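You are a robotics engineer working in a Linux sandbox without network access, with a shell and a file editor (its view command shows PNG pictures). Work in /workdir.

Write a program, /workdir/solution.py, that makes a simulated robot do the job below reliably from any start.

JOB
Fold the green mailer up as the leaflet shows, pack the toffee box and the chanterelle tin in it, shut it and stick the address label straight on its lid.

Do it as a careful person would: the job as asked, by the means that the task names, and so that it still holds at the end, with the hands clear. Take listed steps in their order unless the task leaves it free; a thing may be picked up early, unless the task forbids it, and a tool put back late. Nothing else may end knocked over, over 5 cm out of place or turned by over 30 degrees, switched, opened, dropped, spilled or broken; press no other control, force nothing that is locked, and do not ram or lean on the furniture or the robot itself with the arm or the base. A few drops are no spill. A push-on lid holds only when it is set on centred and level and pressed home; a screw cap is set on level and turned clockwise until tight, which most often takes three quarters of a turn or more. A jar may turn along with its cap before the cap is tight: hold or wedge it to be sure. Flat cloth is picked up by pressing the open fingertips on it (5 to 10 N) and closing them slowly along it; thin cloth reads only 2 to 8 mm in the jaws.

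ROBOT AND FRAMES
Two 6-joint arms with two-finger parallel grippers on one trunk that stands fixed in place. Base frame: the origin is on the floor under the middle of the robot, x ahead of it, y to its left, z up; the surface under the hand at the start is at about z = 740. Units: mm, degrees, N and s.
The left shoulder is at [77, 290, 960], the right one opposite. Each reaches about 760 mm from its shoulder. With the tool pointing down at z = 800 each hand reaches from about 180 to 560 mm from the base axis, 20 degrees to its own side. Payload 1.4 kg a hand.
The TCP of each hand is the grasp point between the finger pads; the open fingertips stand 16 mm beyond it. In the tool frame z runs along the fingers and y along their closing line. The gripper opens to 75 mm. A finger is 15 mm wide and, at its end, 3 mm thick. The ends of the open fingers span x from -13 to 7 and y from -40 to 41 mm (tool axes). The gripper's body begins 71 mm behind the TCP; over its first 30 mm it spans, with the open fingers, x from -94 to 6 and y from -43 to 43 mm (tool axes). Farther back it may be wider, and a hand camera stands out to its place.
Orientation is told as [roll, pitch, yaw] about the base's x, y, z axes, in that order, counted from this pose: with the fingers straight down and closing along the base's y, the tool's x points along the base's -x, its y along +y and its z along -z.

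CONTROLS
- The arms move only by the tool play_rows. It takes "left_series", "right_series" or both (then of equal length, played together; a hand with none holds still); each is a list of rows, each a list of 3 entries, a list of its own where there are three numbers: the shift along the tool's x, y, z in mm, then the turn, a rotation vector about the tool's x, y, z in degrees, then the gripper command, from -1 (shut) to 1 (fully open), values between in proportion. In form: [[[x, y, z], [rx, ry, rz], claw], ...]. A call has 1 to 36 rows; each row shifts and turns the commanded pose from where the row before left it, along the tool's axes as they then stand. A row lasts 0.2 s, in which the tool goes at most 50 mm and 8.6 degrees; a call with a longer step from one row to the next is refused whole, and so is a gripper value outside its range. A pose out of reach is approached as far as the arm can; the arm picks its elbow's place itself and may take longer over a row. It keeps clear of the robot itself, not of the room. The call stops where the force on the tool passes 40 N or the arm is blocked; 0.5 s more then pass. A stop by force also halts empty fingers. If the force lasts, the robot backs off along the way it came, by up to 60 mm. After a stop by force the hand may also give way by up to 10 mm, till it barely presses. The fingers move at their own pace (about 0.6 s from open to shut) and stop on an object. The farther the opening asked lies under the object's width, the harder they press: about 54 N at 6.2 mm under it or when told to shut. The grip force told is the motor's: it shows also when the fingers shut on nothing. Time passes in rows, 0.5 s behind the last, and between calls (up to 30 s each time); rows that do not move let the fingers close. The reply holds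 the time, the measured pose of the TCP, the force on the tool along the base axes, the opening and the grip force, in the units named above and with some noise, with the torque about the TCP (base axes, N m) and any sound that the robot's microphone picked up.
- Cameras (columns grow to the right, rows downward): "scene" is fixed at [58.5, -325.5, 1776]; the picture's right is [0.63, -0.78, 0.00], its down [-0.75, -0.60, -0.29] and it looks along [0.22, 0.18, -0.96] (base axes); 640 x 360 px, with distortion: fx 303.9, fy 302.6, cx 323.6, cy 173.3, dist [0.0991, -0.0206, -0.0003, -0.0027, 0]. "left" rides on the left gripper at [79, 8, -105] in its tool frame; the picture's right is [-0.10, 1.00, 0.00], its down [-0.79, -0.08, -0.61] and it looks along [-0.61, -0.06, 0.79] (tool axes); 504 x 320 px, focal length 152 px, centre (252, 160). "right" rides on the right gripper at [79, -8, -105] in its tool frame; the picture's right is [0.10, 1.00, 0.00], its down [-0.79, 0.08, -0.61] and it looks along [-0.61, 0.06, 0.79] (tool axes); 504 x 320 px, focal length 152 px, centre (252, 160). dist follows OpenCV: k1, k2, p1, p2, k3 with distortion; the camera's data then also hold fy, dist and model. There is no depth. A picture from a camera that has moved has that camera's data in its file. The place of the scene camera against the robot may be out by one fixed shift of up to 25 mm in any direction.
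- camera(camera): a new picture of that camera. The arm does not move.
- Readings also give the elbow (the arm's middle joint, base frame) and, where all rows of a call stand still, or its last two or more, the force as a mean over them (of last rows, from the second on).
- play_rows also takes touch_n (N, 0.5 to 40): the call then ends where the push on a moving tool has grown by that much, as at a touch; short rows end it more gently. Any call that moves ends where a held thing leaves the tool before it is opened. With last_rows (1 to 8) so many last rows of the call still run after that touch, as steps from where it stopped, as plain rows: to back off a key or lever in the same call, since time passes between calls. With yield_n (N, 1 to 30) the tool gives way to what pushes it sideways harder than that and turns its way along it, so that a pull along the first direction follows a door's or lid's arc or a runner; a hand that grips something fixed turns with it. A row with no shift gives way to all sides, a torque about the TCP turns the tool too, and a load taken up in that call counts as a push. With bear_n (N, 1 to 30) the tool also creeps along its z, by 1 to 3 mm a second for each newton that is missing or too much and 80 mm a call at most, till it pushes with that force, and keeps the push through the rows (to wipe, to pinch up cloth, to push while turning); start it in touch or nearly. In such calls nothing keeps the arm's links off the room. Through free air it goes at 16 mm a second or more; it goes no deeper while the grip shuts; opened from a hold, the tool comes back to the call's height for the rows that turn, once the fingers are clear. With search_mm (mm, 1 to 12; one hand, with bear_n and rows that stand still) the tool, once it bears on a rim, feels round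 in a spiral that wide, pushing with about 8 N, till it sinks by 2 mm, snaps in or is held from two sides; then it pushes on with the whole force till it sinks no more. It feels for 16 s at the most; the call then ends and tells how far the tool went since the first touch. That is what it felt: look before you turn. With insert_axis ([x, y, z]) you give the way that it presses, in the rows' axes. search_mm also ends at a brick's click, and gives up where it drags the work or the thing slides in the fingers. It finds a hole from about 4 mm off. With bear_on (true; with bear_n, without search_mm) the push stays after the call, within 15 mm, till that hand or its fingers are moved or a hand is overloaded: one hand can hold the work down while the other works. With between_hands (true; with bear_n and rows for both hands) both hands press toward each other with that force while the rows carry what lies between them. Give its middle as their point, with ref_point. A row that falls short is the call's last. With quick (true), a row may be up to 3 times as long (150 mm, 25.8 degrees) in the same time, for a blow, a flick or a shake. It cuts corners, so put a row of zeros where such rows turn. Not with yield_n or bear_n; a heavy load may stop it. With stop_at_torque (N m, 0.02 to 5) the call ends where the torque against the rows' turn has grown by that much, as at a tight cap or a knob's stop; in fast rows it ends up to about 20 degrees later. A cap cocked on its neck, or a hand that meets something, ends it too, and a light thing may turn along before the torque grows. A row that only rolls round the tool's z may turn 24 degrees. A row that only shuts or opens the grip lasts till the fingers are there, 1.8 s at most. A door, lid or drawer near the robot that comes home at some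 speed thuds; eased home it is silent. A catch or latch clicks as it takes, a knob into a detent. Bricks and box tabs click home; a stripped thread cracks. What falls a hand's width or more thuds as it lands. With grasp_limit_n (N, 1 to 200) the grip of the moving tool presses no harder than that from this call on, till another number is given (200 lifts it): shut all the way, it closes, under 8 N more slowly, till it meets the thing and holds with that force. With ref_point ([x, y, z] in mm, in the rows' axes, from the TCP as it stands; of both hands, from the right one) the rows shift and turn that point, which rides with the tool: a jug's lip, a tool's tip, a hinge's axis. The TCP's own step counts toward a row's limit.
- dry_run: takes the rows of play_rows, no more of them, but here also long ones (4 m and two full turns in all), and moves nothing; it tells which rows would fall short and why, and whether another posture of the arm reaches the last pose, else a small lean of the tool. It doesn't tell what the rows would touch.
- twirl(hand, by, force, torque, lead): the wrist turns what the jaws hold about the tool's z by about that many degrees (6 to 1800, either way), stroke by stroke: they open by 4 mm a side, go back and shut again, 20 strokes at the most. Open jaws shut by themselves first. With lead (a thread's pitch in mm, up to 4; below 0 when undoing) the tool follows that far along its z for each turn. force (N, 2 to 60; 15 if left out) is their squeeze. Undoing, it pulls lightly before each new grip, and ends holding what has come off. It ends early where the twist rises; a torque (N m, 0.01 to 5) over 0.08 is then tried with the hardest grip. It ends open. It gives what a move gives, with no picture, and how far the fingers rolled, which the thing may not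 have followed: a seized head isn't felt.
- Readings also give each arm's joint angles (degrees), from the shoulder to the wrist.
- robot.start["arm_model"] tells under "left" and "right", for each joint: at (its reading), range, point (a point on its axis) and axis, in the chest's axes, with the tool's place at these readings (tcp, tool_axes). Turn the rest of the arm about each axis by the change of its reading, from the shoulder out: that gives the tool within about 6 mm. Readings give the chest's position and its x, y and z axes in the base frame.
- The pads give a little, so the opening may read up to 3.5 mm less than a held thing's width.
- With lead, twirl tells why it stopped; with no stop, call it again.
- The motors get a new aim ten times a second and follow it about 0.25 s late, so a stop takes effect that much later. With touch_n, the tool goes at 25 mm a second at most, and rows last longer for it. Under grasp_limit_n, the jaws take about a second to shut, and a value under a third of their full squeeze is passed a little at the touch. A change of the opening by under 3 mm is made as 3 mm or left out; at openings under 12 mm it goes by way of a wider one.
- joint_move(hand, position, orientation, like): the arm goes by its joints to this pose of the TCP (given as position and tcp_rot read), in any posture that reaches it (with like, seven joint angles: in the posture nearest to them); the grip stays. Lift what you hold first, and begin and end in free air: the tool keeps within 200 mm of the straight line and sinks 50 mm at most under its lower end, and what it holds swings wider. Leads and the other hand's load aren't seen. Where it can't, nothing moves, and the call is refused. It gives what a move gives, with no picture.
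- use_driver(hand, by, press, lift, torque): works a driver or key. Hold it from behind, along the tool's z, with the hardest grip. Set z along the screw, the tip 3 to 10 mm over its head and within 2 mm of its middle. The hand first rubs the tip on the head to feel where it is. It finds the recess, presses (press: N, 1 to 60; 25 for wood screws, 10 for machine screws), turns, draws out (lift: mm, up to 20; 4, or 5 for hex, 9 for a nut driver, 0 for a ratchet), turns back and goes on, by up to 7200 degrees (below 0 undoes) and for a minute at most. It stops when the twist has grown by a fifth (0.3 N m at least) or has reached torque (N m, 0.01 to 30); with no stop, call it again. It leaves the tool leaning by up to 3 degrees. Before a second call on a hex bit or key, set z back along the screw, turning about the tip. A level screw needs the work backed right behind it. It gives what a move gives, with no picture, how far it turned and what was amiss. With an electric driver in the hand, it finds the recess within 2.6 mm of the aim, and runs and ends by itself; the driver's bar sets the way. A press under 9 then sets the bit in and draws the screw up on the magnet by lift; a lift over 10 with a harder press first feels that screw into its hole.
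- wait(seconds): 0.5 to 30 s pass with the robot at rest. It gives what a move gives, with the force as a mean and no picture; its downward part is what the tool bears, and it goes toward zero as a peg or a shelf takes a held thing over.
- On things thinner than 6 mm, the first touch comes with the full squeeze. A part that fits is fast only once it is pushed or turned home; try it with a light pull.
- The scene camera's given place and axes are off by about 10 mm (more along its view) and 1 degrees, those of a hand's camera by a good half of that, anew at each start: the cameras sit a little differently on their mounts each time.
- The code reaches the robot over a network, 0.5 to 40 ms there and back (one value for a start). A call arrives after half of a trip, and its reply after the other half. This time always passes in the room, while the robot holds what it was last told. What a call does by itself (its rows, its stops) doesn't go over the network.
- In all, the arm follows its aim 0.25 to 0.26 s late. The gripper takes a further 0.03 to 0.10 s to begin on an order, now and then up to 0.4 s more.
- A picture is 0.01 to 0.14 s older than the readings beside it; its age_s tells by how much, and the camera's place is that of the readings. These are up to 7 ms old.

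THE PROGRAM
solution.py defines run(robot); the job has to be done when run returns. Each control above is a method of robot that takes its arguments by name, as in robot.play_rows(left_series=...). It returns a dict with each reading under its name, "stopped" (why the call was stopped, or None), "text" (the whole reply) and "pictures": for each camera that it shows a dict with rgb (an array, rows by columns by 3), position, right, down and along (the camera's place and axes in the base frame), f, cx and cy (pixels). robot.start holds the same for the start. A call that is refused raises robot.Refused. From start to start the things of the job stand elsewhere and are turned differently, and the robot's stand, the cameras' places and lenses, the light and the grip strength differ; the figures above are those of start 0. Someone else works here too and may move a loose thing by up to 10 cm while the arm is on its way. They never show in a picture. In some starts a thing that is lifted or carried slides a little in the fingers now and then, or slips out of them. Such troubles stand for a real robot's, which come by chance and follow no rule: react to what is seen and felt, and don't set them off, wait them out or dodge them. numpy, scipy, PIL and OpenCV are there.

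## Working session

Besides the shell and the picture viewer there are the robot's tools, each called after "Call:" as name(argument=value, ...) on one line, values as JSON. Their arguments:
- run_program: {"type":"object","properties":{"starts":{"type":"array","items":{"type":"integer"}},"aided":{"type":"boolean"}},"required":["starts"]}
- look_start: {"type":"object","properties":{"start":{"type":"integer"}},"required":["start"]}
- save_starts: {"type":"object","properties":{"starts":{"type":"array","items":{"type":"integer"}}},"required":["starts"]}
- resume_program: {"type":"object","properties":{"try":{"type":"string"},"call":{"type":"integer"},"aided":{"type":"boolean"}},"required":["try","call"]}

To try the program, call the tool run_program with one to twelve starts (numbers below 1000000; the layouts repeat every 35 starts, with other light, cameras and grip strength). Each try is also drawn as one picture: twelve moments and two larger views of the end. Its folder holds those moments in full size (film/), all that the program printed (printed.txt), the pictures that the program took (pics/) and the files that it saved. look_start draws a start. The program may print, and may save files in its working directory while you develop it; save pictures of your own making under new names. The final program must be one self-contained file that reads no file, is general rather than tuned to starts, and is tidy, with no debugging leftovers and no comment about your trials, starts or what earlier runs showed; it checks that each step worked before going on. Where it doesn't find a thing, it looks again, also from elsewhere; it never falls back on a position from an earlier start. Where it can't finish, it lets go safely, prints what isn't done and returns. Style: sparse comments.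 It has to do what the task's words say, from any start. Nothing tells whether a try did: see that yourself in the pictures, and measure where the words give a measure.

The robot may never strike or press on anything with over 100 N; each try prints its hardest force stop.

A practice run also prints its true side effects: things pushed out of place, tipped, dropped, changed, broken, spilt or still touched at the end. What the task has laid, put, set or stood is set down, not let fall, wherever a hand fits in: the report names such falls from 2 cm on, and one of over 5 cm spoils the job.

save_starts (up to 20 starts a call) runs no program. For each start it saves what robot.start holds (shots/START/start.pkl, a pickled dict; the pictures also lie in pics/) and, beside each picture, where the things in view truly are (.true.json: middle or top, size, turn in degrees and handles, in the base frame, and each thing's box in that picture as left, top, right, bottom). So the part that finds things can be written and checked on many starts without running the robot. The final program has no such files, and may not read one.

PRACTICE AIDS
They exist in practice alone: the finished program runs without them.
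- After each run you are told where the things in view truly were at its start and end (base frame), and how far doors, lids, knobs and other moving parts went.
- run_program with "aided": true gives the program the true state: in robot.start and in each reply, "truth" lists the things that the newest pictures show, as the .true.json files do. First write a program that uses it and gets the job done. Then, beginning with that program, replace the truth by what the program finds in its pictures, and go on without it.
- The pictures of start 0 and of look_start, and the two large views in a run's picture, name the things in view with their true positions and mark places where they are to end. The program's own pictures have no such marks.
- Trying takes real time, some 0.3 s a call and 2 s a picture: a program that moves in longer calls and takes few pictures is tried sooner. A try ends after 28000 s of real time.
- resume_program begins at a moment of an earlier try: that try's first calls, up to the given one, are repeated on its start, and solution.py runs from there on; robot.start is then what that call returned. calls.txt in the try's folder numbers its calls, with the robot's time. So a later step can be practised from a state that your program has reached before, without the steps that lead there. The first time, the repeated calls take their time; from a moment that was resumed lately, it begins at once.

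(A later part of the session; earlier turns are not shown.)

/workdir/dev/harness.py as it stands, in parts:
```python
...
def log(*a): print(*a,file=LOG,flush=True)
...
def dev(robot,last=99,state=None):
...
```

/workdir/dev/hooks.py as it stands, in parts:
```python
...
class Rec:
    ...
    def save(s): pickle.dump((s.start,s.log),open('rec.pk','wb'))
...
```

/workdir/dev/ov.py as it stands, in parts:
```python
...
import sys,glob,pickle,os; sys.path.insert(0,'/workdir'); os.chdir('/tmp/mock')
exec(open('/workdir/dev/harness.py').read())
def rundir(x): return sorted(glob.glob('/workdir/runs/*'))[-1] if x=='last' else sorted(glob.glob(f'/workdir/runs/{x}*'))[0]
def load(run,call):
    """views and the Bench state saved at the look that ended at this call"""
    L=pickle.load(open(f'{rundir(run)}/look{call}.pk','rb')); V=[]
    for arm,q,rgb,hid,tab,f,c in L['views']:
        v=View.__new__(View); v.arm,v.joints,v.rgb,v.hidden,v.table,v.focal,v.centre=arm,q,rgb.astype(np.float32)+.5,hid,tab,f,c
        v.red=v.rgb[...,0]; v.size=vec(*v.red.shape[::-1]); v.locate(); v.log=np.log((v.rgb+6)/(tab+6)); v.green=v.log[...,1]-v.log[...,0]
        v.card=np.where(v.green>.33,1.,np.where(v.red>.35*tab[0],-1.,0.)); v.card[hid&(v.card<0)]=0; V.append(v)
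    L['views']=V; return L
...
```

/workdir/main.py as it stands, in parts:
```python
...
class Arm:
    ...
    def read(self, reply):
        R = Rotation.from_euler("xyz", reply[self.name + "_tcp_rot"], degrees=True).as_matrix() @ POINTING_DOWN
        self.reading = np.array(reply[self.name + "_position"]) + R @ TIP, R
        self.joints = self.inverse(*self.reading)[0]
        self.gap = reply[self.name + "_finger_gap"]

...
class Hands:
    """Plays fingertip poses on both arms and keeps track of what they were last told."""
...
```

View /tmp/s278.png

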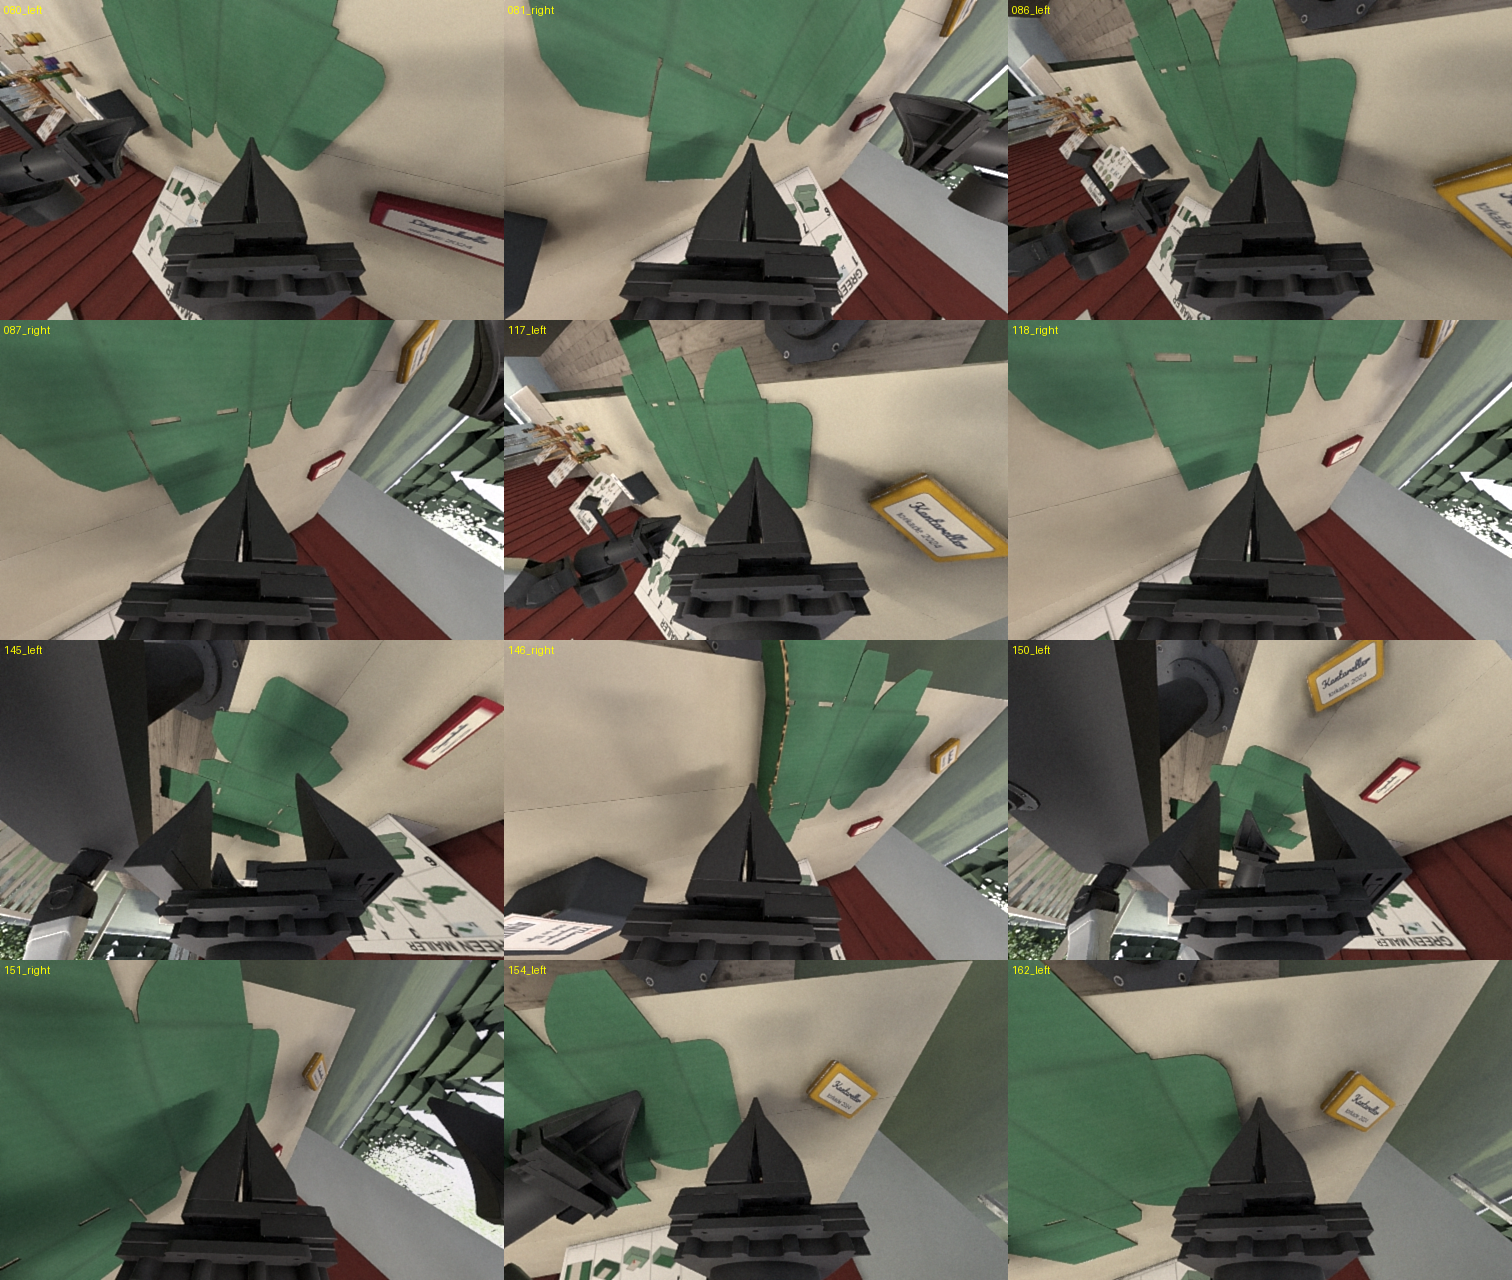

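View /tmp/s273.png

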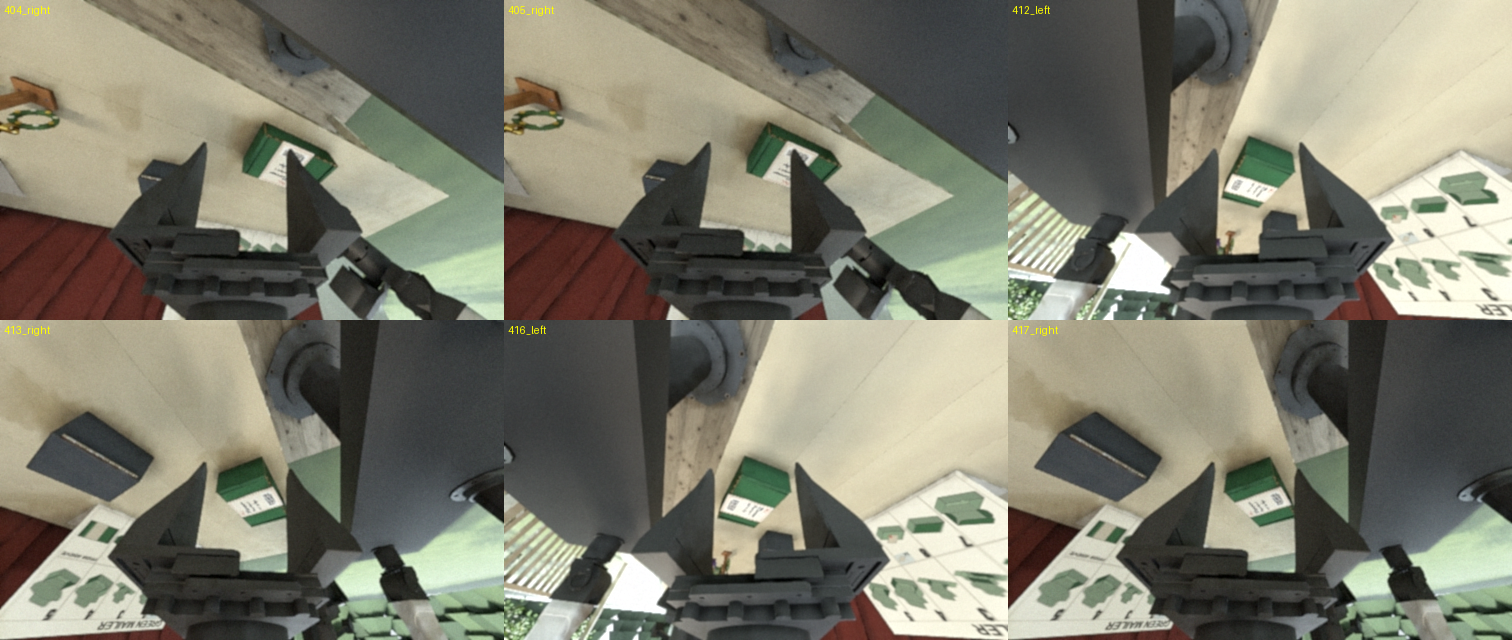

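```bash
cd /workdir && cat /tmp/lf.py | head -50; grep -n "^class View" -A62 src/b_vision.py; grep -n "^def fit_card" -A42 src/b_vision.py;  grep -n "^def find_card" -A32 src/b_vision.py; cat dev/harness.py | head -70
```

```text
import sys; sys.path.insert(0,'/workdir')
import main; from main import *
exec(open('/workdir/dev/hooks.py').read())
for d in sorted(glob.glob('runs/*/step12.pk')):
    d=d[:-10]
    if int(d[5:8])<102: continue
    try: job,n2,tr=pickle.load(open(d+'/step12.pk','rb')); st,lg=pickle.load(open(d+'/rec.pk','rb'))
    except Exception: continue
    if len(lg)<n2: continue
    arm=job.hands.right; o=[]; T={}
    for name,kw,r in lg[:n2]: T.update({t['name']:t for t in r.get('truth',[])})
    for name,kw,r in lg[n2-3:n2]:
        arm.read(r); t=job.mailer.local(arm.now.p)-[0,0,64]
        o.append(f"{len(kw.get('right_series',[]))}:t{t[0]:.0f},{t[2]:.0f} R{np.round(r['right_contact_force']).astype(int)} L{np.round(r['left_contact_force']).astype(int)}")
    m=T['green mailer']; M=Frame.on_table(*m['centre'][:2],m['yaw']+90)
    print(d[9:],job.peeling()[:2],' | '.join(o[:2]),'x',M.local(T['address label']['centre'])[0].round())
81:class View:
82-    """A picture from a hand's camera."""
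83-
84-    def __init__(self, hands, arm):
85-        picture = hands.robot.camera(camera=arm.name)["pictures"][arm.name]
86-        told = camera_frame(picture)
87-        R = told.R @ arm.seat.R.T
88-        self.arm, self.joints = arm, arm.inverse(told.origin - R @ arm.seat.origin, R)[0]
89-        self.focal, self.centre = picture["f"], vec(picture["cx"], picture["cy"]) - 0.5
90-        self.rgb = cv2.GaussianBlur(picture["rgb"].astype(np.float32), (0, 0), 0.7)
91-        self.red = self.rgb[..., 0]
92-        self.size = vec(*self.red.shape[::-1])
93-        self.locate()
94-        self.hidden = cv2.dilate(self.paint(arm.hull()[:6] + hands.other(arm).hull()), np.ones((5, 5), np.uint8)) > 0
95-        # Colours are told against the table's, which takes out the light and the camera's cast.
96-        seen = self.rgb[~self.hidden & (self.paint([block([200, 620], [-450, 450], [TABLE])]) > 0)]
97-        if arm.table is not None:
98-            ratio = np.log((seen + 6) / (arm.table + 6))
99-            seen = seen[(np.ptp(ratio, axis=1) < 0.1) & (ratio[:, 0] > -0.5)]
100-        self.table = np.median(seen[seen[:, 0] >= np.percentile(seen[:, 0], 70)], axis=0) if len(seen) > 500 else arm.table
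101-        arm.table = self.table if arm.table is None else arm.table
102-        self.log = np.log((self.rgb + 6) / (self.table + 6))
103-        self.green = self.log[..., 1] - self.log[..., 0]
104-        self.card = np.where(self.green > 0.33, 1.0, np.where(self.red > 0.35 * self.table[0], -1.0, 0.0))
105-        self.card[self.hidden & (self.card < 0)] = 0
106-
107-    def locate(self):
108-        hand = self.arm.true_pose(self.joints)
109-        seat, mount = self.arm.seat, self.arm.mount
110-        self.in_hand = Frame(seat.origin + mount[:3], turn(mount[3:]) @ seat.R)
111-        self.camera = Frame(hand.p + hand.R @ self.in_hand.origin, hand.R @ self.in_hand.R)
112-
113-    def pixels(self, points, camera=None):
114-        q = (camera or self.camera).local(points)
115-        return q[..., :2] / np.maximum(q[..., 2:], 10) * self.focal + self.centre
116-
117-    def on_plane(self, pixels, height):
118-        rays = lifted((pixels - self.centre) / self.focal, 1) @ self.camera.R.T
119-        return self.camera.origin + rays * (TABLE + height - self.camera.origin[2]) / np.minimum(rays[:, 2:], -0.05)
120-
121-    @staticmethod
122-    def sample(image, pixels, order=1):
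123-        return map_coordinates(image, [pixels[..., 1], pixels[..., 0]], order=order, cval=0)
124-
125-    def paint(self, parts, scale=1):
126-        """Mask of convex parts, each given by its corners."""
127-        mask = np.zeros((self.size[::-1] * scale).astype(int), np.uint8)
128-        for part in parts:
129-            if self.camera.local(part)[:, 2].max() > 20:
130-                corners = np.clip((self.pixels(part) + 0.5) * scale - 0.5, -9000, 9000) * 16
131-                cv2.fillConvexPoly(mask, cv2.convexHull(corners.astype(np.int32)), 1, shift=4)
132-        return mask
133-
134-    def overlap(self, frame, folds):
135-        mask = self.paint([f.world(SLABS[name]) for name, f in panel_frames(frame, folds).items()])
136-        return self.card[mask > 0].sum()
137-
138-    def silhouette(self, frames):
139-        """Points of the card's rim that stand against the background, with their normals in the picture."""
140-        mask = self.paint([f.world(SLABS[name]) for name, f in frames.items()], 2)
141-        points, normals = {}, [np.zeros((0, 2))]
142-        for name, (along, direction) in BORDERS.items():
143-            under, over, onward = (self.pixels(frames[name].world(lifted(p, z)))
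252:def fit_card(views, place, folds):
253-    """Place and fold angles from the edges, with the number and share of rim points that agree."""
254-    names = [name for name in folds if name.split()[-1] not in ("ridge", "inner")]
255-
256-    def angles(x):
257-        return {**folds, **dict(zip(names, x[3:]))}
258-
259-    match = card_matcher(views, lambda x: panel_frames(Frame.on_table(*x[:3]), angles(x)))
260-    x, count, _ = fit_edges(match, [*place, *(folds[name] for name in names)],
261-                            [12, 12, 5] + [7] * len(names), (12, 9, 6, 4, 3, 2))
262-    agree = np.concatenate([view.agrees(panel_frames(Frame.on_table(*x[:3]), angles(x))) for view in views])
263-    return x[:3], angles(x), count, agree.sum() / max(len(agree), 1)
264-
265-
266-def scan_fold(views, frame, folds, name, angles):
267-    """The angle of one fold that best covers the green; the expected one where the views cannot tell."""
268-    def score(angle):
269-        cover = sum(view.overlap(frame, {**folds, name: angle}) for view in views)
270-        return cover - 1.5 * min(abs(angle - folds[name]), 40)
271-    return max([folds[name], *angles], key=score)
272-
273-
274-GOODS = {"toffee box": (110, 45, 18), "chanterelle tin": (90, 52, 18)}
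275-
276-
277-def coloured(view, name):
278-    red, green, blue = np.moveaxis(view.log, -1, 0)
279-    if name == "toffee box":
280-        return (red - green > 0.35) & (red - blue > 0.2) & (green - blue < 0.3) & (red > -1.5)
281-    return (green - blue > 0.24) & (red - green > -0.03) & (red - green < 0.55) & (red > -0.9)
282-
283-
284-def find_good(views, name, ground=0):
285-    """Its footprint is where the coloured outline, cast on its top and on what it lies on, overlaps."""
286-    length, width, height = GOODS[name]
287-    best = (28, None)
288-    for view in views:
289-        mask = cv2.morphologyEx(coloured(view, name).astype(np.uint8), cv2.MORPH_CLOSE, np.ones((5, 5)))
290-        for contour in cv2.findContours(mask, cv2.RETR_EXTERNAL, cv2.CHAIN_APPROX_NONE)[0]:
291-            rim = contour[:, 0].astype(float)
292-            if len(rim) < 30 or (rim < 1).any() or (rim > view.size - 2).any():
293-                continue
294-            hull = cv2.convexHull(contour)[:, 0].astype(float)
242:def find_card(views, folds, near=None):
243-    points = card_points(BASE, folds, rim=False)
244-    pattern = [(view, view.card) for view in views], points, np.ones(len(points))
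245-    if near is None:
246-        near = search(*pattern, np.arange(240, 700, 20), np.arange(-300, 400, 20), range(-180, 180, 10))
247-    else:
248-        near = search_near(*pattern, near, 120, 40, 21)
249-    return search_near(*pattern, near, 20, 8, 13)
250-
251-
252-def fit_card(views, place, folds):
253-    """Place and fold angles from the edges, with the number and share of rim points that agree."""
254-    names = [name for name in folds if name.split()[-1] not in ("ridge", "inner")]
255-
256-    def angles(x):
257-        return {**folds, **dict(zip(names, x[3:]))}
258-
259-    match = card_matcher(views, lambda x: panel_frames(Frame.on_table(*x[:3]), angles(x)))
260-    x, count, _ = fit_edges(match, [*place, *(folds[name] for name in names)],
261-                            [12, 12, 5] + [7] * len(names), (12, 9, 6, 4, 3, 2))
262-    agree = np.concatenate([view.agrees(panel_frames(Frame.on_table(*x[:3]), angles(x))) for view in views])
263-    return x[:3], angles(x), count, agree.sum() / max(len(agree), 1)
264-
265-
266-def scan_fold(views, frame, folds, name, angles):
267-    """The angle of one fold that best covers the green; the expected one where the views cannot tell."""
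268-    def score(angle):
269-        cover = sum(view.overlap(frame, {**folds, name: angle}) for view in views)
270-        return cover - 1.5 * min(abs(angle - folds[name]), 40)
271-    return max([folds[name], *angles], key=score)
272-
273-
274-GOODS = {"toffee box": (110, 45, 18), "chanterelle tin": (90, 52, 18)}
# dev solution: exec'd from solution.py. Pickles the Job after each step so that resume_program can go on from there.
import sys,importlib,numpy as np
sys.path.insert(0,'/workdir'); sys.dont_write_bytecode=True
import main; importlib.reload(main)
exec(open('/workdir/dev/hooks.py').read())
from main import *
LOG=open('log.txt','w')
def log(*a): print(*a,file=LOG,flush=True)
def short(n): return ''.join(w[0] for w in n.split()) if ' ' in n else n[:2]
TN={'front':'front wall','back':'back wall','lid':'lid','tuck':'tuck flap'}
for h in('left','right'): TN.update({f'{h} front ear':f'{h} front ear',f'{h} back ear':f'{h} back ear',f'{h} wing':f'{h} lid wing',f'{h} outer':f'{h} outer wall',f'{h} ridge':f'{h} wall top',f'{h} inner':f'{h} inner wall'})
def truth(r):
    m=r.truth.get('green mailer'); return np.array([*m['centre'][:2],wrap(m['yaw']+90)]) if m else np.zeros(3)
def tfolds(r): return ' '.join(f"{short(k)}{r.truth[v]['now']:.0f}" for k,v in TN.items() if v in r.truth and abs(r.truth[v]['now'])>1)
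_fit=main.fit_card; FIT=[]
VIEWS=[]
def fit_card2(*a):
    o=_fit(*a); FIT.append(o); VIEWS[:]=a[0]; return o
main.fit_card=fit_card2
_look=Bench.look
def look(s,scans=(),anywhere=False):
    FIT.clear(); t0=time.time(); before=s.mailer.place; f0=dict(s.folds); ok=_look(s,scans,anywhere); r=s.hands.robot; e=s.mailer.place-truth(r); e[2]=wrap(e[2]); d=s.mailer.place-before; d[2]=wrap(d[2])
    log(f' [{r.n}] look',ok,s.mailer.place.round(),'d',d.round(),'err',e.round(),[(int(f[2]),round(float(f[3]),2)) for f in FIT],
        ' '.join(f"{short(k)}{v:.0f}/{r.truth.get(TN[k],{}).get('now',np.nan):.0f}" for k,v in s.folds.items() if k.split()[-1] not in('ridge','inner')))
    pickle.dump(dict(views=[(v.arm,v.joints,v.rgb.astype(np.uint8),v.hidden,v.table,v.focal,v.centre) for v in VIEWS],before=before,f0=f0,place=s.mailer.place,folds=s.folds,scans=scans,truth=r.truth),open(f'look{r.n}.pk','wb'))
    return ok
Bench.look=look
_play=Hands.play
def play(s,paths,**k):
    ok=_play(s,paths,**k); r=s.robot
    for a in paths:
        if np.linalg.norm(a.goal.force)>0 or not ok:
            log(f' [{r.n}]',a.name[0],'' if ok else 'FAILED','off',(a.now.p-a.goal.p).round(1),'F',a.goal.force.round(),'felt',np.round(r.last.get(a.name+'_contact_force',[0])),'gap',a.gap)
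    return ok
Hands.play=play
def labinfo(r):
    t=r.truth['address label']; M=Frame.on_table(*truth(r)); return f"label {M.local(t['centre']).round()} {wrap(t['yaw']+90-M.heading)} {t['foot_top_z']} lid {r.truth['lid']['now']}"
def goodsinfo(r):
    M=Frame.on_table(*truth(r)); return ' '.join(f"{n[:3]}{M.local(r.truth[n]['centre']).round()}{wrap(r.truth[n]['yaw']-M.heading):.0f}" for n in GOODS if n in r.truth)
def mprint(*a): log('!!',f'[{RR[0].n}]',*a)
main.print=mprint; RR=[None]
_sg=Job.see_good
def see_good(s,name):
    o=_sg(s,name); r=s.hands.robot; t=r.truth[name]; log(f' [{r.n}] good',name[:3],o,s.goods[name].place.round(),'err',(s.goods[name].origin[:2]-t['centre'][:2]).round(),round((s.goods[name].heading-t['yaw']+90)%180-90)); return o
Job.see_good=see_good
_sl=Job.see_label
def see_label(s):
    o=_sl(s); r=s.hands.robot; t=r.truth['address label']; log(f' [{r.n}] label',o,s.label.place.round(),'err',(s.label.origin[:2]-t['centre'][:2]).round(),round(wrap(s.label.heading-t['yaw']-90),1),s.peeling()); return o
Job.see_label=see_label
_w=View.whiteness
def whiteness(s,l): o=_w(s,l); log('  whiteness',round(o,2)); return o
View.whiteness=whiteness
def dev(robot,last=99,state=None):
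    if state:
        d=sorted(glob.glob(f'/workdir/runs/{state[0]:03d}_*'+(f'start{state[2]}' if len(state)>2 else '')))[0]
        job,n,tr=pickle.load(open(f'{d}/step{state[1]}.pk','rb')); r=Rec(robot,n); r.truth={**tr,**r.truth}; job.hands.robot=r; first=state[1]+1
        for a in job.hands.arms: a.table=getattr(a,'table',np.array([215,196,166.] if a.side>0 else [175,163,137.]))
        if not hasattr(job.site,'edges'): job.site.edges=np.array([[-1,0,255.],[0,1,-430]])
        for side,k in job.holds.items():
            for v in vars(main).values():
                if isinstance(v,Stroke) and v.side==k.side and len(v.poses)==len(k.poses) and np.allclose([p.p for p in v.poses],[p.p for p in k.poses]): job.holds[side]=v
    else: r=Rec(robot); job=Job(r); first=0
    RR[0]=r
    if not hasattr(job,'rolled'): job.rolled=set()
    if 'walls' in getattr(job,'places',{}): job.places['nudging']=job.places['front wall']=job.places['back wall']=job.places['walls']
    try:
        for i,(what,step) in list(enumerate(job.steps()))[first:last+1]:
            t0=time.time(); log('==',i,what); ok=job.attempt(step)
            log('##',i,'ok' if ok else 'FAIL',f'@{r.n} {time.time()-t0:.0f}s',truth(r),tfolds(r) if i>1 else '',labinfo(r) if i>11 else '',goodsinfo(r) if i in(8,9) else '')
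            if not ok or i==min(last,len(job.steps())-1): print(i,'ok' if ok else 'FAIL',r.n,labinfo(r) if i>11 else '')
```

```bash
cd /workdir && grep -n "^class Arm" -A125 src/a_base.py; grep -n "^def calibrate" -A50 src/b_vision.py; sed -n 28,46p src/c_moves.py; python3 - <<'E'
from PIL import Image, ImageDraw
def sheet(d,names,out,cols=3):
    ims=[Image.open(f'{d}/{n}.png').convert('RGB') for n in names]
    w,h=ims[0].size
    S=Image.new('RGB',(w*cols,h*((len(ims)+cols-1)//cols)))
    for i,(im,n) in enumerate(zip(ims,names)):
        ImageDraw.Draw(im).text((4,4),n,fill=(255,255,0)); S.paste(im,(w*(i%cols),h*(i//cols)))
    S.save(out)
sheet('runs/115_start278/pics',['163_right','167_left','179_left','180_right','183_left','184_right'],'/tmp/s278.png')
E
```

```text
164:class Arm:
165-    """Kinematics of one arm, with the joint and camera offsets found by calibration."""
166-
167-    def __init__(self, start, name):
168-        self.name, self.side = name, 1 if name == "left" else -1
169-        model, chest = start["arm_model"][name], np.array(start["chest position"])
170-        used = [0, 1, 3, 4, 5, 6]
171-        points, axes = np.array(model["point"])[used] + chest, np.array(model["axis"])[used]
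172-        tcp, R = np.array(model["tcp"]) + chest, np.array(model["tool_axes"]).T
173-        wrist = points[5] + axes[5] * ((points[4] - points[5]) @ axes[5])
174-        self.base = points[0] * (1, 1, 0)
175-        self.shoulder = vec(norm((points[1] - self.base)[:2]), 0, points[1][2])
176-        self.links = norm(np.diff([points[1], points[2], points[3], wrist], axis=0))
177-        self.hand = (tcp - wrist) @ R + TIP
178-        self.limits = np.tile([-360.0, 360.0], (6, 1))
179-        now = self.inverse(tcp + R @ TIP, R)[0]
180-        sense = np.sign((self.forward(now)[3] * axes).sum(1))[:, None]
181-        span = np.array(model["range"])[used] - np.array(model["at"])[used, None]
182-        self.limits = np.sort(now[:, None] + sense * span)
183-        self.offsets, self.mount, self.stand = np.zeros(6), np.zeros(6), Frame(np.zeros(3), np.eye(3))
184-        self.table = None  # the table's colour in this arm's camera
185-        self.read(start)
186-        self.command, self.goal = self.reading, self.now
187-        tip, R = self.reading
188-        camera = camera_frame(start["pictures"][name])
189-        self.seat = Frame((camera.origin - tip) @ R, R.T @ camera.R)
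190-
191-    def forward(self, q):
192-        """Fingertip, tool axes, joint places and joint axes at these angles."""
193-        swing = turn(Z, q[0])
194-        places = [self.base, self.base + swing @ self.shoulder]
195-        for length, slope in zip(self.links, np.cumsum(q[1:4])):
196-            places.append(places[-1] + swing @ vec(sin(slope), 0, cos(slope)) * length)
197-        wrist = swing @ turn(Y, slope)
198-        R = wrist @ turn(X, q[4]) @ turn(Z, q[5])
199-        axes = [Z] + [swing[:, 1]] * 3 + [wrist[:, 0], R[:, 2]]
200-        return places[-1] + R @ self.hand, R, np.array(places + places[-1:]), np.array(axes)
201-
202-    def inverse(self, p, R):
203-        """Joint angles and their least distance from a limit; takes stacks of poses too."""
204-        w = p - R @ self.hand - self.base
205-        swing = np.arctan2(w[..., 1], w[..., 0])
206-        c, s = np.cos(swing)[..., None], np.sin(swing)[..., None]
207-        ahead, across = c * R[..., 0, :] + s * R[..., 1, :], c * R[..., 1, :] - s * R[..., 0, :]
208-        slope = np.arctan2(ahead[..., 2], R[..., 2, 2]) % (2 * np.pi)
209-        a, b, last = self.links
210-        r = norm(w[..., :2]) - self.shoulder[0] - last * np.sin(slope)
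211-        z = w[..., 2] - self.shoulder[2] - last * np.cos(slope)
212-        bend = np.arccos(np.clip((r * r + z * z - a * a - b * b) / (2 * a * b), -1, 1))
213-        upper = np.arctan2(r, z) - np.arctan2(b * np.sin(bend), a + b * np.cos(bend))
214-        q = np.degrees(np.stack([swing, upper, bend, slope - upper - bend, -np.arcsin(across[..., 2].clip(-1, 1)),
215-                                 np.arctan2(across[..., 0], across[..., 1])], -1))
216-        margin = np.minimum(q - self.limits[:, 0], self.limits[:, 1] - q).min(-1)
217-        return q, np.minimum(margin, (a + b - np.hypot(r, z)) / 2)
218-
219-    def solve(self, p, R):
220-        """Motor angles that truly bring the fingertip to this pose, and their margin."""
221-        q, margin = self.inverse(self.stand.local(p), self.stand.R.T @ R)
222-        q = q - self.offsets
223-        return q, np.minimum(margin, np.minimum(q - self.limits[:, 0], self.limits[:, 1] - q).min(-1))
224-
225-    def margin(self, poses):
226-        return self.solve(np.array([p.p for p in poses]), np.array([p.R for p in poses]))[1].min()
227-
228-    def aim(self, goal):
229-        """Motor angles for a pose, wound up so that the soft joints push with its force."""
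230-        q = self.solve(goal.p, goal.R)[0]
231-        tip, _, places, axes = self.forward(q)
232-        return q + np.degrees(np.cross(axes, (tip - places) / 1000) @ goal.force / JOINT_STIFFNESS)
233-
234-    def commanded(self, goal):
235-        return Pose(*self.forward(self.aim(goal))[:2], goal.gap, goal.force)
236-
237-    def give(self, goal, way):
238-        """By how many millimetres a newton more winds the joints up along a way."""
239-        tips = [self.commanded(goal._replace(force=force)).p for force in (way, 0 * way)]
240-        return (tips[0] - tips[1]) @ way
241-
242-    def true_pose(self, q):
243-        tip, R = self.forward(q + self.offsets)[:2]
244-        return Pose(self.stand.world(tip), self.stand.R @ R, self.gap, np.zeros(3))
245-
246-    @property
247-    def now(self):
248-        return self.true_pose(self.joints)
249-
250-    def motion(self, first):
251-        """What takes things that were held at a former pose along with the hand."""
252-        spin = self.now.R @ first.R.T
253-        return Frame(self.now.p - spin @ first.p, spin)
254-
255-    def read(self, reply):
256-        R = Rotation.from_euler("xyz", reply[self.name + "_tcp_rot"], degrees=True).as_matrix() @ POINTING_DOWN
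257-        self.reading = np.array(reply[self.name + "_position"]) + R @ TIP, R
258-        self.joints = self.inverse(*self.reading)[0]
259-        self.gap = reply[self.name + "_finger_gap"]
260-
261-    def eased(self, poses):
262-        """The poses, tilted as little as brings them well within reach."""
263-        out = np.mean([p.p for p in poses], 0) - self.base
264-        tilts = Rotation.from_rotvec(TILTS * np.cross(out, Z) / norm(out[:2]), degrees=True).as_matrix()
265-        margins = self.solve(np.array([p.p for p in poses]), tilts[:, None] @ np.array([p.R for p in poses]))[1]
266-        return [p._replace(R=tilts[np.minimum(margins.min(1), 10).argmax()] @ p.R) for p in poses]
267-
268-    def sweep(self, poses):
269-        """The poses that the hand passes on its way, joint by joint, through these."""
270-        angles, gap = [self.solve(p.p, p.R)[0] for p in poses], max(p.gap for p in poses)
271-        return [self.true_pose(q)._replace(gap=gap) for q in interpolated(angles, (2.5, 2.5, 3, 6, 6, 8))]
272-
273-    def hull(self):
274-        """Convex parts of the gripper and the arm where they are now."""
275-        p = self.now
276-        joints = self.stand.world(self.forward(self.joints + self.offsets)[2][1:5])
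277-        cube = block([-42, 42], [-42, 42], [-42, 42])
278-        return ([part @ p.R.T + p.p for part in gripper_parts(self.gap)]
279-                + [np.vstack([a + cube, b + cube]) for a, b in zip(joints, joints[1:])])
280-
281-
282-class Hands:
283-    """Plays fingertip poses on both arms and keeps track of what they were last told."""
284-
285-    def __init__(self, robot):
286-        self.robot = robot
287-        self.left, self.right = self.arms = [Arm(robot.start, name) for name in ("left", "right")]
288-        self.heard = ""
289-
381:def calibrate(arms, views, place):
382-    """Fits joint offsets, camera mounts and the robot's stance to pictures of the flat blank; gives its frame."""
383-    own = [[view for view in views if view.arm is arm] for arm in arms]
384-    tips = np.concatenate([fingertips(group).ravel() for group in own])
385-
386-    def state(x):
387-        for arm, errors in zip(arms, x[6:].reshape(2, 12)):
388-            arm.offsets, arm.mount = errors[:6], errors[6:]
389-            arm.stand = Frame(vec(0, 0, TABLE + x[3]) - turn(vec(*x[4:6], 0)) @ (Z * TABLE), turn(vec(*x[4:6], 0)))
390-        for view in views:
391-            view.locate()
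392-        return panel_frames(Frame.on_table(*x[:3]), {})
393-
394-    def tip_pixels():
395-        return np.concatenate([g[0].pixels(FINGER_CORNERS, g[0].in_hand).ravel() for g in own])
396-
397-    def match(x, reach):
398-        project, distance, found = card_matcher(views, state)(x, reach)
399-        return (lambda x: np.r_[project(x), tip_pixels()],
400-                np.r_[distance, tips - tip_pixels()], np.r_[found, np.full(len(tips), 30)])
401-
402-    start = np.r_[place, 4, 0, 1, np.zeros(24)]
403-    spread = [30, 30, 8, 4, 0.4, 0.7] + [1.5, 1, 1, 3, 2, 3, 5, 5, 5, 0.5, 0.5, 0.5] * 2
404-    x, _, share = fit_edges(match, start, spread, (28, 22, 16, 12, 8, 5, 3, 2, 2))
405-    state(x if share > 0.7 else start)
406-    return Frame.on_table(*x[:3]) if share > 0.7 else None
407-
408-
def hold_down(side, y, lean):
    return Stroke(side, [level(y, 70, lean)], [level(y, 25, lean)],
                  [level(y, 8, lean), level(y, 3, lean, 0, 5), level(y, 3, lean, 0, 12), level(y, 3, lean, 2, 22)],
                  [level(y, 3, lean), level(y + 5, 85, lean)], SIDEWAYS, 8)


def nudge(side, hinge, length):
    """Lifts a flat flap by friction on its edge, so that it keeps a gap for a finger."""
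    def lifting(angle, push):
        return level(hinge + 2 + length * cos(angle), 2 + length * sin(angle), min(-12, -2 - angle), push)

    edge = hinge + length
    return Stroke(side, [level(edge + 19, 60, -5)],
                  [level(edge + 18, 25, -12), level(edge + 9, 6, -12), level(edge + 9, 0, -12, 0, 12)],
                  [level(edge + 8, 0, -12, 0, 4), level(edge + 2, 0, -12, 3, 4), level(edge + 2, 0, -12, 12, 4)]
                  + [lifting(angle, 12) for angle in np.linspace(0, 27, 8)[1:]],
                  [lifting(18, 6.6), lifting(9, 3.3), lifting(4, 0), level(edge + 18, 15, -12)], SIDEWAYS)
```

View /tmp/s278.png

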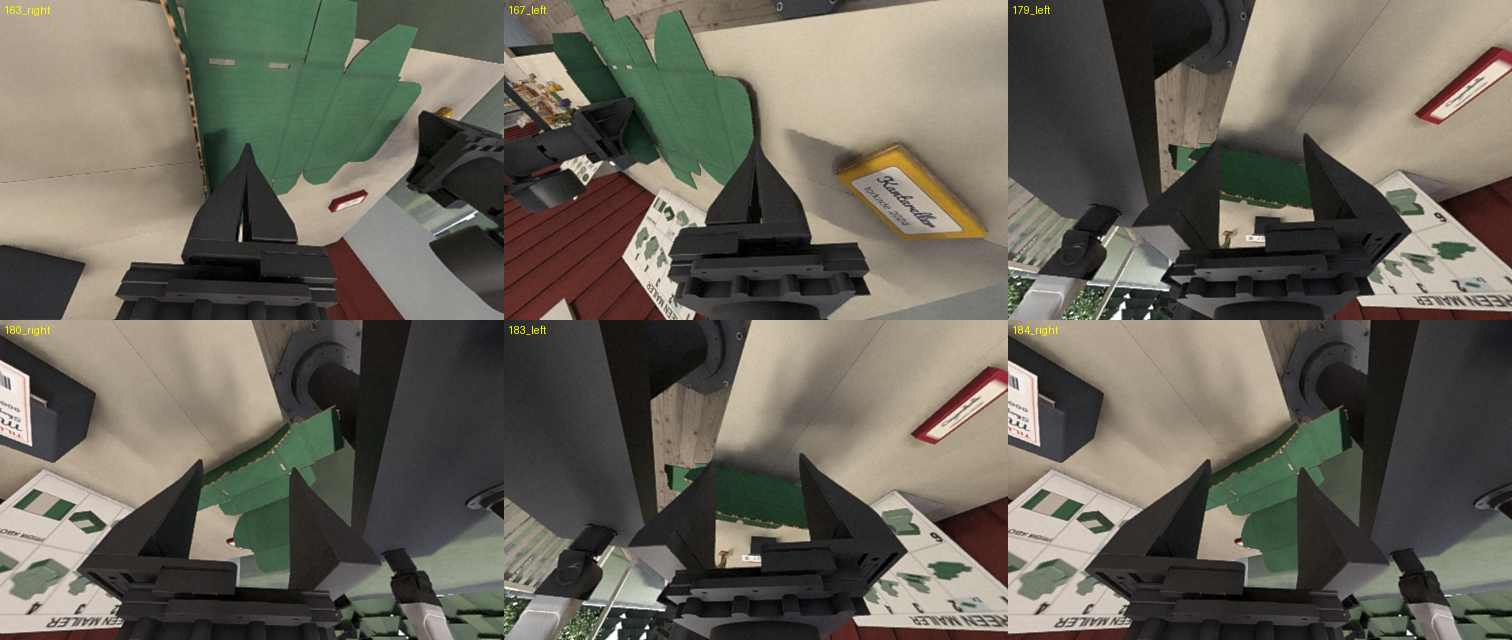

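```bash
cd /workdir && cat > solution.py <<'E'
exec(open('/workdir/dev/harness.py').read())
main.ATTEMPTS=4
_p=Hands.play
def _pl(s,paths,**k):
    ok=_p(s,paths,**k); r=s.robot
    if not ok: log('   TEXT',r.last.get('stopped'),'|',r.last.get('text','')[:400].replace('\n',' / '))
    if r.n>143: raise KeyboardInterrupt
    return ok
Hands.play=_pl
def run(robot):
    try: dev(robot,3)
    except KeyboardInterrupt: pass
E
cat > /tmp/o273.py <<'E'
import sys,json,glob,pickle; sys.path.insert(0,'/workdir')
import main; from main import *
from PIL import Image
D='/workdir/runs/115_start273/pics/'
st=pickle.load(open(sorted(glob.glob('/workdir/shots/*/start.pkl'))[0],'rb'))
def pic(n):
    j=json.load(open(D+n+'.json')); j['rgb']=np.array(Image.open(D+n+'.png').convert('RGB')); return j
print({k:v for k,v in pic('404_right').items() if k!='rgb'})
print(sorted(glob.glob('/workdir/shots/*')))
E
python3 /tmp/o273.py; ls runs/115_start273/pics | grep png | tail -56 | head -22 | tr '\n' ' '; grep -n "def whiteness" -A8 src/b_vision.py;  grep -n "def agrees" -A14 src/b_vision.py
```

```text
{'position': [198.2, -235.2, 1071.2], 'right': [-0.4931, 0.8699, 0.0034], 'down': [0.706, 0.3979, 0.5858], 'along': [0.5082, 0.2914, -0.8104], 'f': 151.7, 'cx': 252.0, 'cy': 160.0, 'age_s': 0.028}
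['/workdir/shots/0', '/workdir/shots/1', '/workdir/shots/10', '/workdir/shots/11', '/workdir/shots/12', '/workdir/shots/13', '/workdir/shots/14', '/workdir/shots/15', '/workdir/shots/16', '/workdir/shots/17', '/workdir/shots/18', '/workdir/shots/19', '/workdir/shots/2', '/workdir/shots/20', '/workdir/shots/21', '/workdir/shots/22', '/workdir/shots/23', '/workdir/shots/24', '/workdir/shots/25', '/workdir/shots/26', '/workdir/shots/27', '/workdir/shots/28', '/workdir/shots/29', '/workdir/shots/3', '/workdir/shots/30', '/workdir/shots/31', '/workdir/shots/32', '/workdir/shots/33', '/workdir/shots/34', '/workdir/shots/35', '/workdir/shots/36', '/workdir/shots/37', '/workdir/shots/4', '/workdir/shots/5', '/workdir/shots/6', '/workdir/shots/7', '/workdir/shots/70', '/workdir/shots/71', '/workdir/shots/8', '/workdir/shots/9']
297_left.png 298_right.png 301_left.png 302_right.png 307_left.png 313_left.png 330_right.png 350_left.png 351_right.png 352_left.png 353_right.png 355_left.png 356_right.png 360_right.png 380_left.png 381_right.png 383_left.png 384_right.png 387_right.png 392_right.png 394_right.png 400_right.png 163:    def whiteness(self, label):
164-        """The share of a label's place that is white, as far as it is in sight."""
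165-        q = self.pixels(label.world(block(np.arange(-25, 50, 5), np.arange(-30, 31, 5), [0])))
166-        white = self.sample(self.red, q)[self.sample(~self.hidden, q, 0) > 0] > 0.55 * self.table[0]
167-        return white.sum() / max(len(white), 1)
168-
169-    def edges(self, q, normals, reach, label=False):
170-        """How far along its normal the edge lies from each point, and whether one is there."""
171-        t = np.arange(-reach - 3, reach + 3.01, 0.5)
157:    def agrees(self, frames):
158-        """For each point of the card's rim, whether there is green inside it and none outside."""
159-        points, normals = self.silhouette(frames)
160-        q = self.pixels(np.vstack([np.zeros((0, 3))] + [frames[name].world(p) for name, p in points.items()]))
161-        return (self.sample(self.green, q - 3 * normals) > 0.33) & (self.sample(self.green, q + 3 * normals) < 0.33)
162-
163-    def whiteness(self, label):
164-        """The share of a label's place that is white, as far as it is in sight."""
165-        q = self.pixels(label.world(block(np.arange(-25, 50, 5), np.arange(-30, 31, 5), [0])))
166-        white = self.sample(self.red, q)[self.sample(~self.hidden, q, 0) > 0] > 0.55 * self.table[0]
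167-        return white.sum() / max(len(white), 1)
168-
169-    def edges(self, q, normals, reach, label=False):
170-        """How far along its normal the edge lies from each point, and whether one is there."""
171-        t = np.arange(-reach - 3, reach + 3.01, 0.5)
```

Call:
save_starts(starts=[273])

```text
shots/273: start.pkl, pics/000_scene.true.json, pics/000_right.true.json, pics/000_left.true.json
```

Call:
run_program(starts=[278], aided=true)

```text
start 278: the program ran to its end; ended at 239 s after 114 calls; force stops 1, the hardest at 40 N; side effects: none; picture: runs/117_start278/film.png
truly, at the start (base frame, mm): green mailer middle [416.0, -94.0, 741.0], turned -79.0 degrees; toffee box middle [608.0, 235.0, 749.0], turned 98.0 degrees; green mailer inside top [420.0, -93.0, 743.0], turned -79.0 degrees; chanterelle tin middle [373.0, 217.0, 749.0], turned 54.0 degrees; address label middle [550.0, -446.0, 815.0], turned -69.0 degrees; green mailer front wall middle [331.0, -111.0, 741.0], turned to 0.0 degrees (shut 90.0, open 0.0); green mailer right front ear middle [354.0, -223.0, 741.0], turned to -0.0 degrees (shut 90.0, open 0.0); green mailer left front ear middle [309.0, 2.0, 741.0], turned to -0.0 degrees (shut 90.0, open 0.0); green mailer right outer wall middle [440.0, -215.0, 741.0], turned to -0.0 degrees (shut 90.0, open 0.0); green mailer right wall top middle [447.0, -249.0, 741.0], turned to 0.0 degrees (shut 90.0, open 0.0); green mailer left outer wall middle [392.0, 28.0, 741.0], turned to -0.0 degrees (shut 90.0, open 0.0); green mailer right inner wall middle [453.0, -281.0, 741.0], turned to 0.0 degrees (shut 90.0, open 0.0); green mailer back wall middle [501.0, -77.0, 741.0], turned to -0.0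 degrees (shut 90.0, open 0.0); green mailer left wall top middle [385.0, 61.0, 741.0], turned to 0.0 degrees (shut 90.0, open 0.0); green mailer right back ear middle [522.0, -190.0, 741.0], turned to 0.0 degrees (shut 90.0, open 0.0); green mailer left inner wall middle [379.0, 94.0, 741.0], turned to 0.0 degrees (shut 90.0, open 0.0)
truly, at the end (base frame, mm): green mailer middle [384.0, -89.0, 741.0], turned -1.0 degrees; toffee box middle [608.0, 235.0, 749.0], turned 98.0 degrees; green mailer inside top [384.0, -85.0, 743.0], turned -1.0 degrees; chanterelle tin middle [368.0, 336.0, 749.0], turned 54.0 degrees; address label middle [550.0, -446.0, 815.0], turned -69.0 degrees; green mailer tuck flap middle [385.0, 45.0, 914.0], turned to 8.8 degrees (shut 90.0, open 0.0); green mailer lid middle [385.0, -1.0, 846.0], turned to -37.9 degrees (shut 90.0, open 0.0); green mailer left lid wing middle [280.0, 1.0, 847.0], turned to 0.3 degrees (shut 90.0, open 0.0); green mailer left front ear middle [268.0, -153.0, 770.0], turned to -10.1 degrees (shut 90.0, open 0.0); green mailer right lid wing middle [489.0, -2.0, 847.0], turned to 0.3 degrees (shut 90.0, open 0.0); green mailer front wall middle [383.0, -150.0, 771.0], turned to 81.2 degrees (shut 90.0, open 0.0); green mailer left back ear middle [277.0, -15.0, 771.0], turned to -43.7 degrees (shut 90.0, open 0.0); green mailer back wall middle [384.0, -33.0, 772.0], turned to 91.1 degrees (shut 90.0, open 0.0); green mailer right back ear middle [492.0, -17.0, 771.0], turned to -43.7 degrees (shut 90.0, open 0.0); green mailer right front ear middle [498.0, -155.0, 770.0], turned to -10.1 degrees (shut 90.0, open 0.0); green mailer left outer wall middle [260.0, -88.0, 742.0], turned to 0.1 degrees (shut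 90.0, open 0.0)
truly, parts that move: green mailer front wall turns from 90 (shut) to 0 (open) degrees: 0 at the start, 0 to 145.1 on the way, 81.2 at the end; green mailer right front ear turns from 90 (shut) to 0 (open) degrees: -0 at the start, -24.2 to 0.2 on the way, -10.1 at the end; green mailer left front ear turns from 90 (shut) to 0 (open) degrees: -0 at the start, -24.2 to 0.2 on the way, -10.1 at the end; green mailer right outer wall turns from 90 (shut) to 0 (open) degrees: -0 at the start, -0 to 0.1 on the way, 0 at the end; green mailer right wall top turns from 90 (shut) to 0 (open) degrees: 0 at the start, 0 to 0.3 on the way, 0.1 at the end; green mailer left outer wall turns from 90 (shut) to 0 (open) degrees: -0 at the start, -0.4 to 0.1 on the way, 0.1 at the end; green mailer right inner wall turns from 90 (shut) to 0 (open) degrees: 0 at the start, 0 to 0 on the way, -0 at the end; green mailer back wall turns from 90 (shut) to 0 (open) degrees: -0 at the start, -0 to 160.5 on the way, 91.1 at the end
3 ok 114
```

```bash
cd /workdir && cp /tmp/main_115.py solution.py; cut -c1-230 runs/117_start278/log.txt | sed -n 1,75p
```

```text
== 0 find the mailer, the goods and the label
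## 0 ok @27 66s [416. -94.  11.]   
{'front wall': array([374., -80.,  90.]), 'back wall': array([374., -80.,  90.]), 'right ears': array([422., -65.,   5.]), 'left side': array([434., -80.,   0.]), 'right side': array([ 386., -110.,    0.]), 'packing': array([398.,
== 1 make room for folding
 [29] good cha True [367. 217.  55.] err [-6.  0.] 1
 [33] l  off [ 1.1 -8.9 -3.5] F [  0.   0. -12.] felt [-2. -4.  6.] gap 0.0
 [35] good cha True [361. 337.  54.] err [-7.  1.] 0
## 1 ok @35 39s [416. -94.  11.]   
== 2 raise the front wall
 [39] look True [414. -91.  12.] d [ 1.  1. -0.] err [-2.  3.  1.] [(212, 0.85)] 
 [40] l  off [-2.6 -2.8 -2. ] F [ 0.  0. -8.] felt [ 6. -2.  7.] gap 0.0
 [40] r  off [-0.8 -1.3 -1.5] F [ 0.  0. -8.] felt [-3.  1.  8.] gap 0.0
 [41] l  off [ 0.5  1.  -2. ] F [-3.  0. -8.] felt [ 3. -0.  7.] gap 0.0
 [41] r  off [  2.6 -28.9  -5.1] F [-1.  3. -8.] felt [ -3. -20.  20.] gap 0.0
  > 42 ['stopped in row 3 (right hand): the force on the tool passed its limit at 40 N (the readings are from after the stop); the commanded pose is now the measured one']
 [42] l FAILED off [  2.1  -0.9 -70.3] F [0. 0. 0.] felt [2. 1. 0.] gap 0.0
 [42] r FAILED off [  4.2 -22.2 -72.1] F [0. 0. 0.] felt [-6. -1.  4.] gap 0.0
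   TEXT stopped in row 3 (right hand): the force on the tool passed its limit at 40 N (the readings are from after the stop); the commanded pose is now the measured one | clock: 82.9 / left_position: [340.0, 104.8, 756.3] / left_t
!! [42] Setback: the blank could not be moved.
 [50] look True [315. -62.  65.] d [-59.  18. -25.] err [-4.  1.  1.] [(64, 0.3), (279, 0.85)] 
 [54] look True [316. -61.  65.] d [1. 1. 0.] err [-3.  2.  1.] [(223, 0.88)] 
 [55] l  off [-0.5  3.6 -2.6] F [ 0.  0. -8.] felt [ 2. -0.  6.] gap 0.0
 [55] r  off [-0.1 -1.9 -1.4] F [ 0.  0. -8.] felt [ 2. -1.  8.] gap 0.0
 [56] l  off [ 2.6 -0.6 -2. ] F [-2.  2. -8.] felt [ 4. -4.  3.] gap 0.0
 [56] r  off [-1.7  0.9 -1.7] F [-2.  2. -8.] felt [-1. -0.  6.] gap 0.0
 [59] look True [384. -88.  91.] d [10. -8.  1.] err [-0.  3.  1.] [(199, 0.88)] 
 [63] look True [380. -91.  90.] d [-3. -3. -1.] err [-4.  0. -0.] [(118, 0.92)] 
 [64] l  off [-3.7  4.  -5.2] F [ -0.  -2. -22.] felt [-0.  1. 20.] gap 0.0
 [66] look True [383. -89.  90.] d [3. 1. 1.] err [-1.  2.  0.] [(43, 0.9)] 
 [67] r  off [ 5.   2.  -1.8] F [  0.   0. -12.] felt [-2. -1. 11.] gap 0.0
 [68] r  off [3.8 3.5 0.2] F [-0. 12.  0.] felt [ -4. -14.   2.] gap 0.0
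 [72] look True [381. -82.  90.] d [-2.  8. -1.] err [-3.  9.  1.] [(60, 0.96)] fr8/11
 [73] r  off [-2.1 -8.8 -1.8] F [ 0.  2. -3.] felt [  0. -10.  11.] gap 0.0
 [79] look True [381. -85.  90.] d [ 0. -3.  0.] err [-3.  3.  1.] [(296, 0.87), (296, 0.87)] fr82/86
## 2 ok @79 144s [384. -88.  89.] fr86 lfe-10 rfe-10  
== 3 raise the back wall
 [83] look True [381. -84.  89.] d [-0.  1. -1.] err [-3.  4.  0.] [(163, 0.85)] fr81/86
 [84] r  off [-3.2 -3.6 -4.8] F [  0.   2. -22.] felt [-3. -3. 24.] gap 0.0
 [86] look True [380. -85.  90.] d [-1. -1.  0.] err [-4.  3.  1.] [(70, 0.82)] fr81/86
 [87] l  off [ 3.8 -3.  -3.4] F [  0.   0. -12.] felt [-2.  1.  8.] gap 0.0
 [88] l  off [ 3.6 -3.2 -0.7] F [ -0. -12.   0.] felt [-2. 13.  2.] gap 0.0
 [94] look True [382. -83.  90.] d [2. 2. 1.] err [-2.  5.  1.] [(143, 0.82)] fr86/86 tu14/11
 [95] r  off [-0.1 -4.4 -3.1] F [ -0.   2. -22.] felt [ 1. -1. 20.] gap 0.0
 [97] look True [379. -88.  90.] d [-3. -5. -0.] err [-5. -0.  1.] [(91, 0.8)] fr84/82 tu15/11
 [98] l  off [ 0.  -6.   8.2] F [-0. -6. -1.] felt [-2.  4.  4.] gap 0.0
 [99] l  off [ 0.2  1.2 -2.6] F [-0. -6. -3.] felt [-2.  9.  4.] gap 0.0
 [100] l  off [-0.7  3.5 -5.4] F [-0. -7. -5.] felt [-3.  9.  4.] gap 0.0
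 [101] l  off [-1.8  6.1 -7.8] F [-0. -8. -8.] felt [-2. 10.  6.] gap 0.0
 [102] l  off [-3.2 10.  -9.5] F [ -0.  -7. -11.] felt [ 3. 13. 13.] gap 0.0
 [103] l  off [ -5.4  13.1 -10.9] F [ -0.  -7. -13.] felt [ 1. 19. 18.] gap 0.0
 [104] l  off [ -7.6  16.2 -13.9] F [ -0.  -6. -16.] felt [-1. 19. 21.] gap 0.0
 [105] l  off [ -9.4  18.9 -17.4] F [ -0.  -6. -17.] felt [ 0. 19. 19.] gap 0.0
 [106] l  off [-10.9  21.5 -20.4] F [ -0.  -6. -17.] felt [ 0. 17. 18.] gap 0.0
 [107] l  off [-12.2  23.7 -23.3] F [ -0.  -6. -17.] felt [-1. 17. 17.] gap 0.0
 [114] look True [381. -89.  90.] d [ 2. -1.  0.] err [-3. -0.  1.] [(213, 0.88), (218, 0.9)] fr76/81 ba90/91 li-37/-38 tu8/9 lfe-7/-10 rfe-2/-10 lbe-41/-44 rbe-46/-44
## 3 ok @114 108s [384. -89.  89.] fr81 ba91 li-38 tu9 lfe-10 lbe-44 rfe-10 rbe-44  
```

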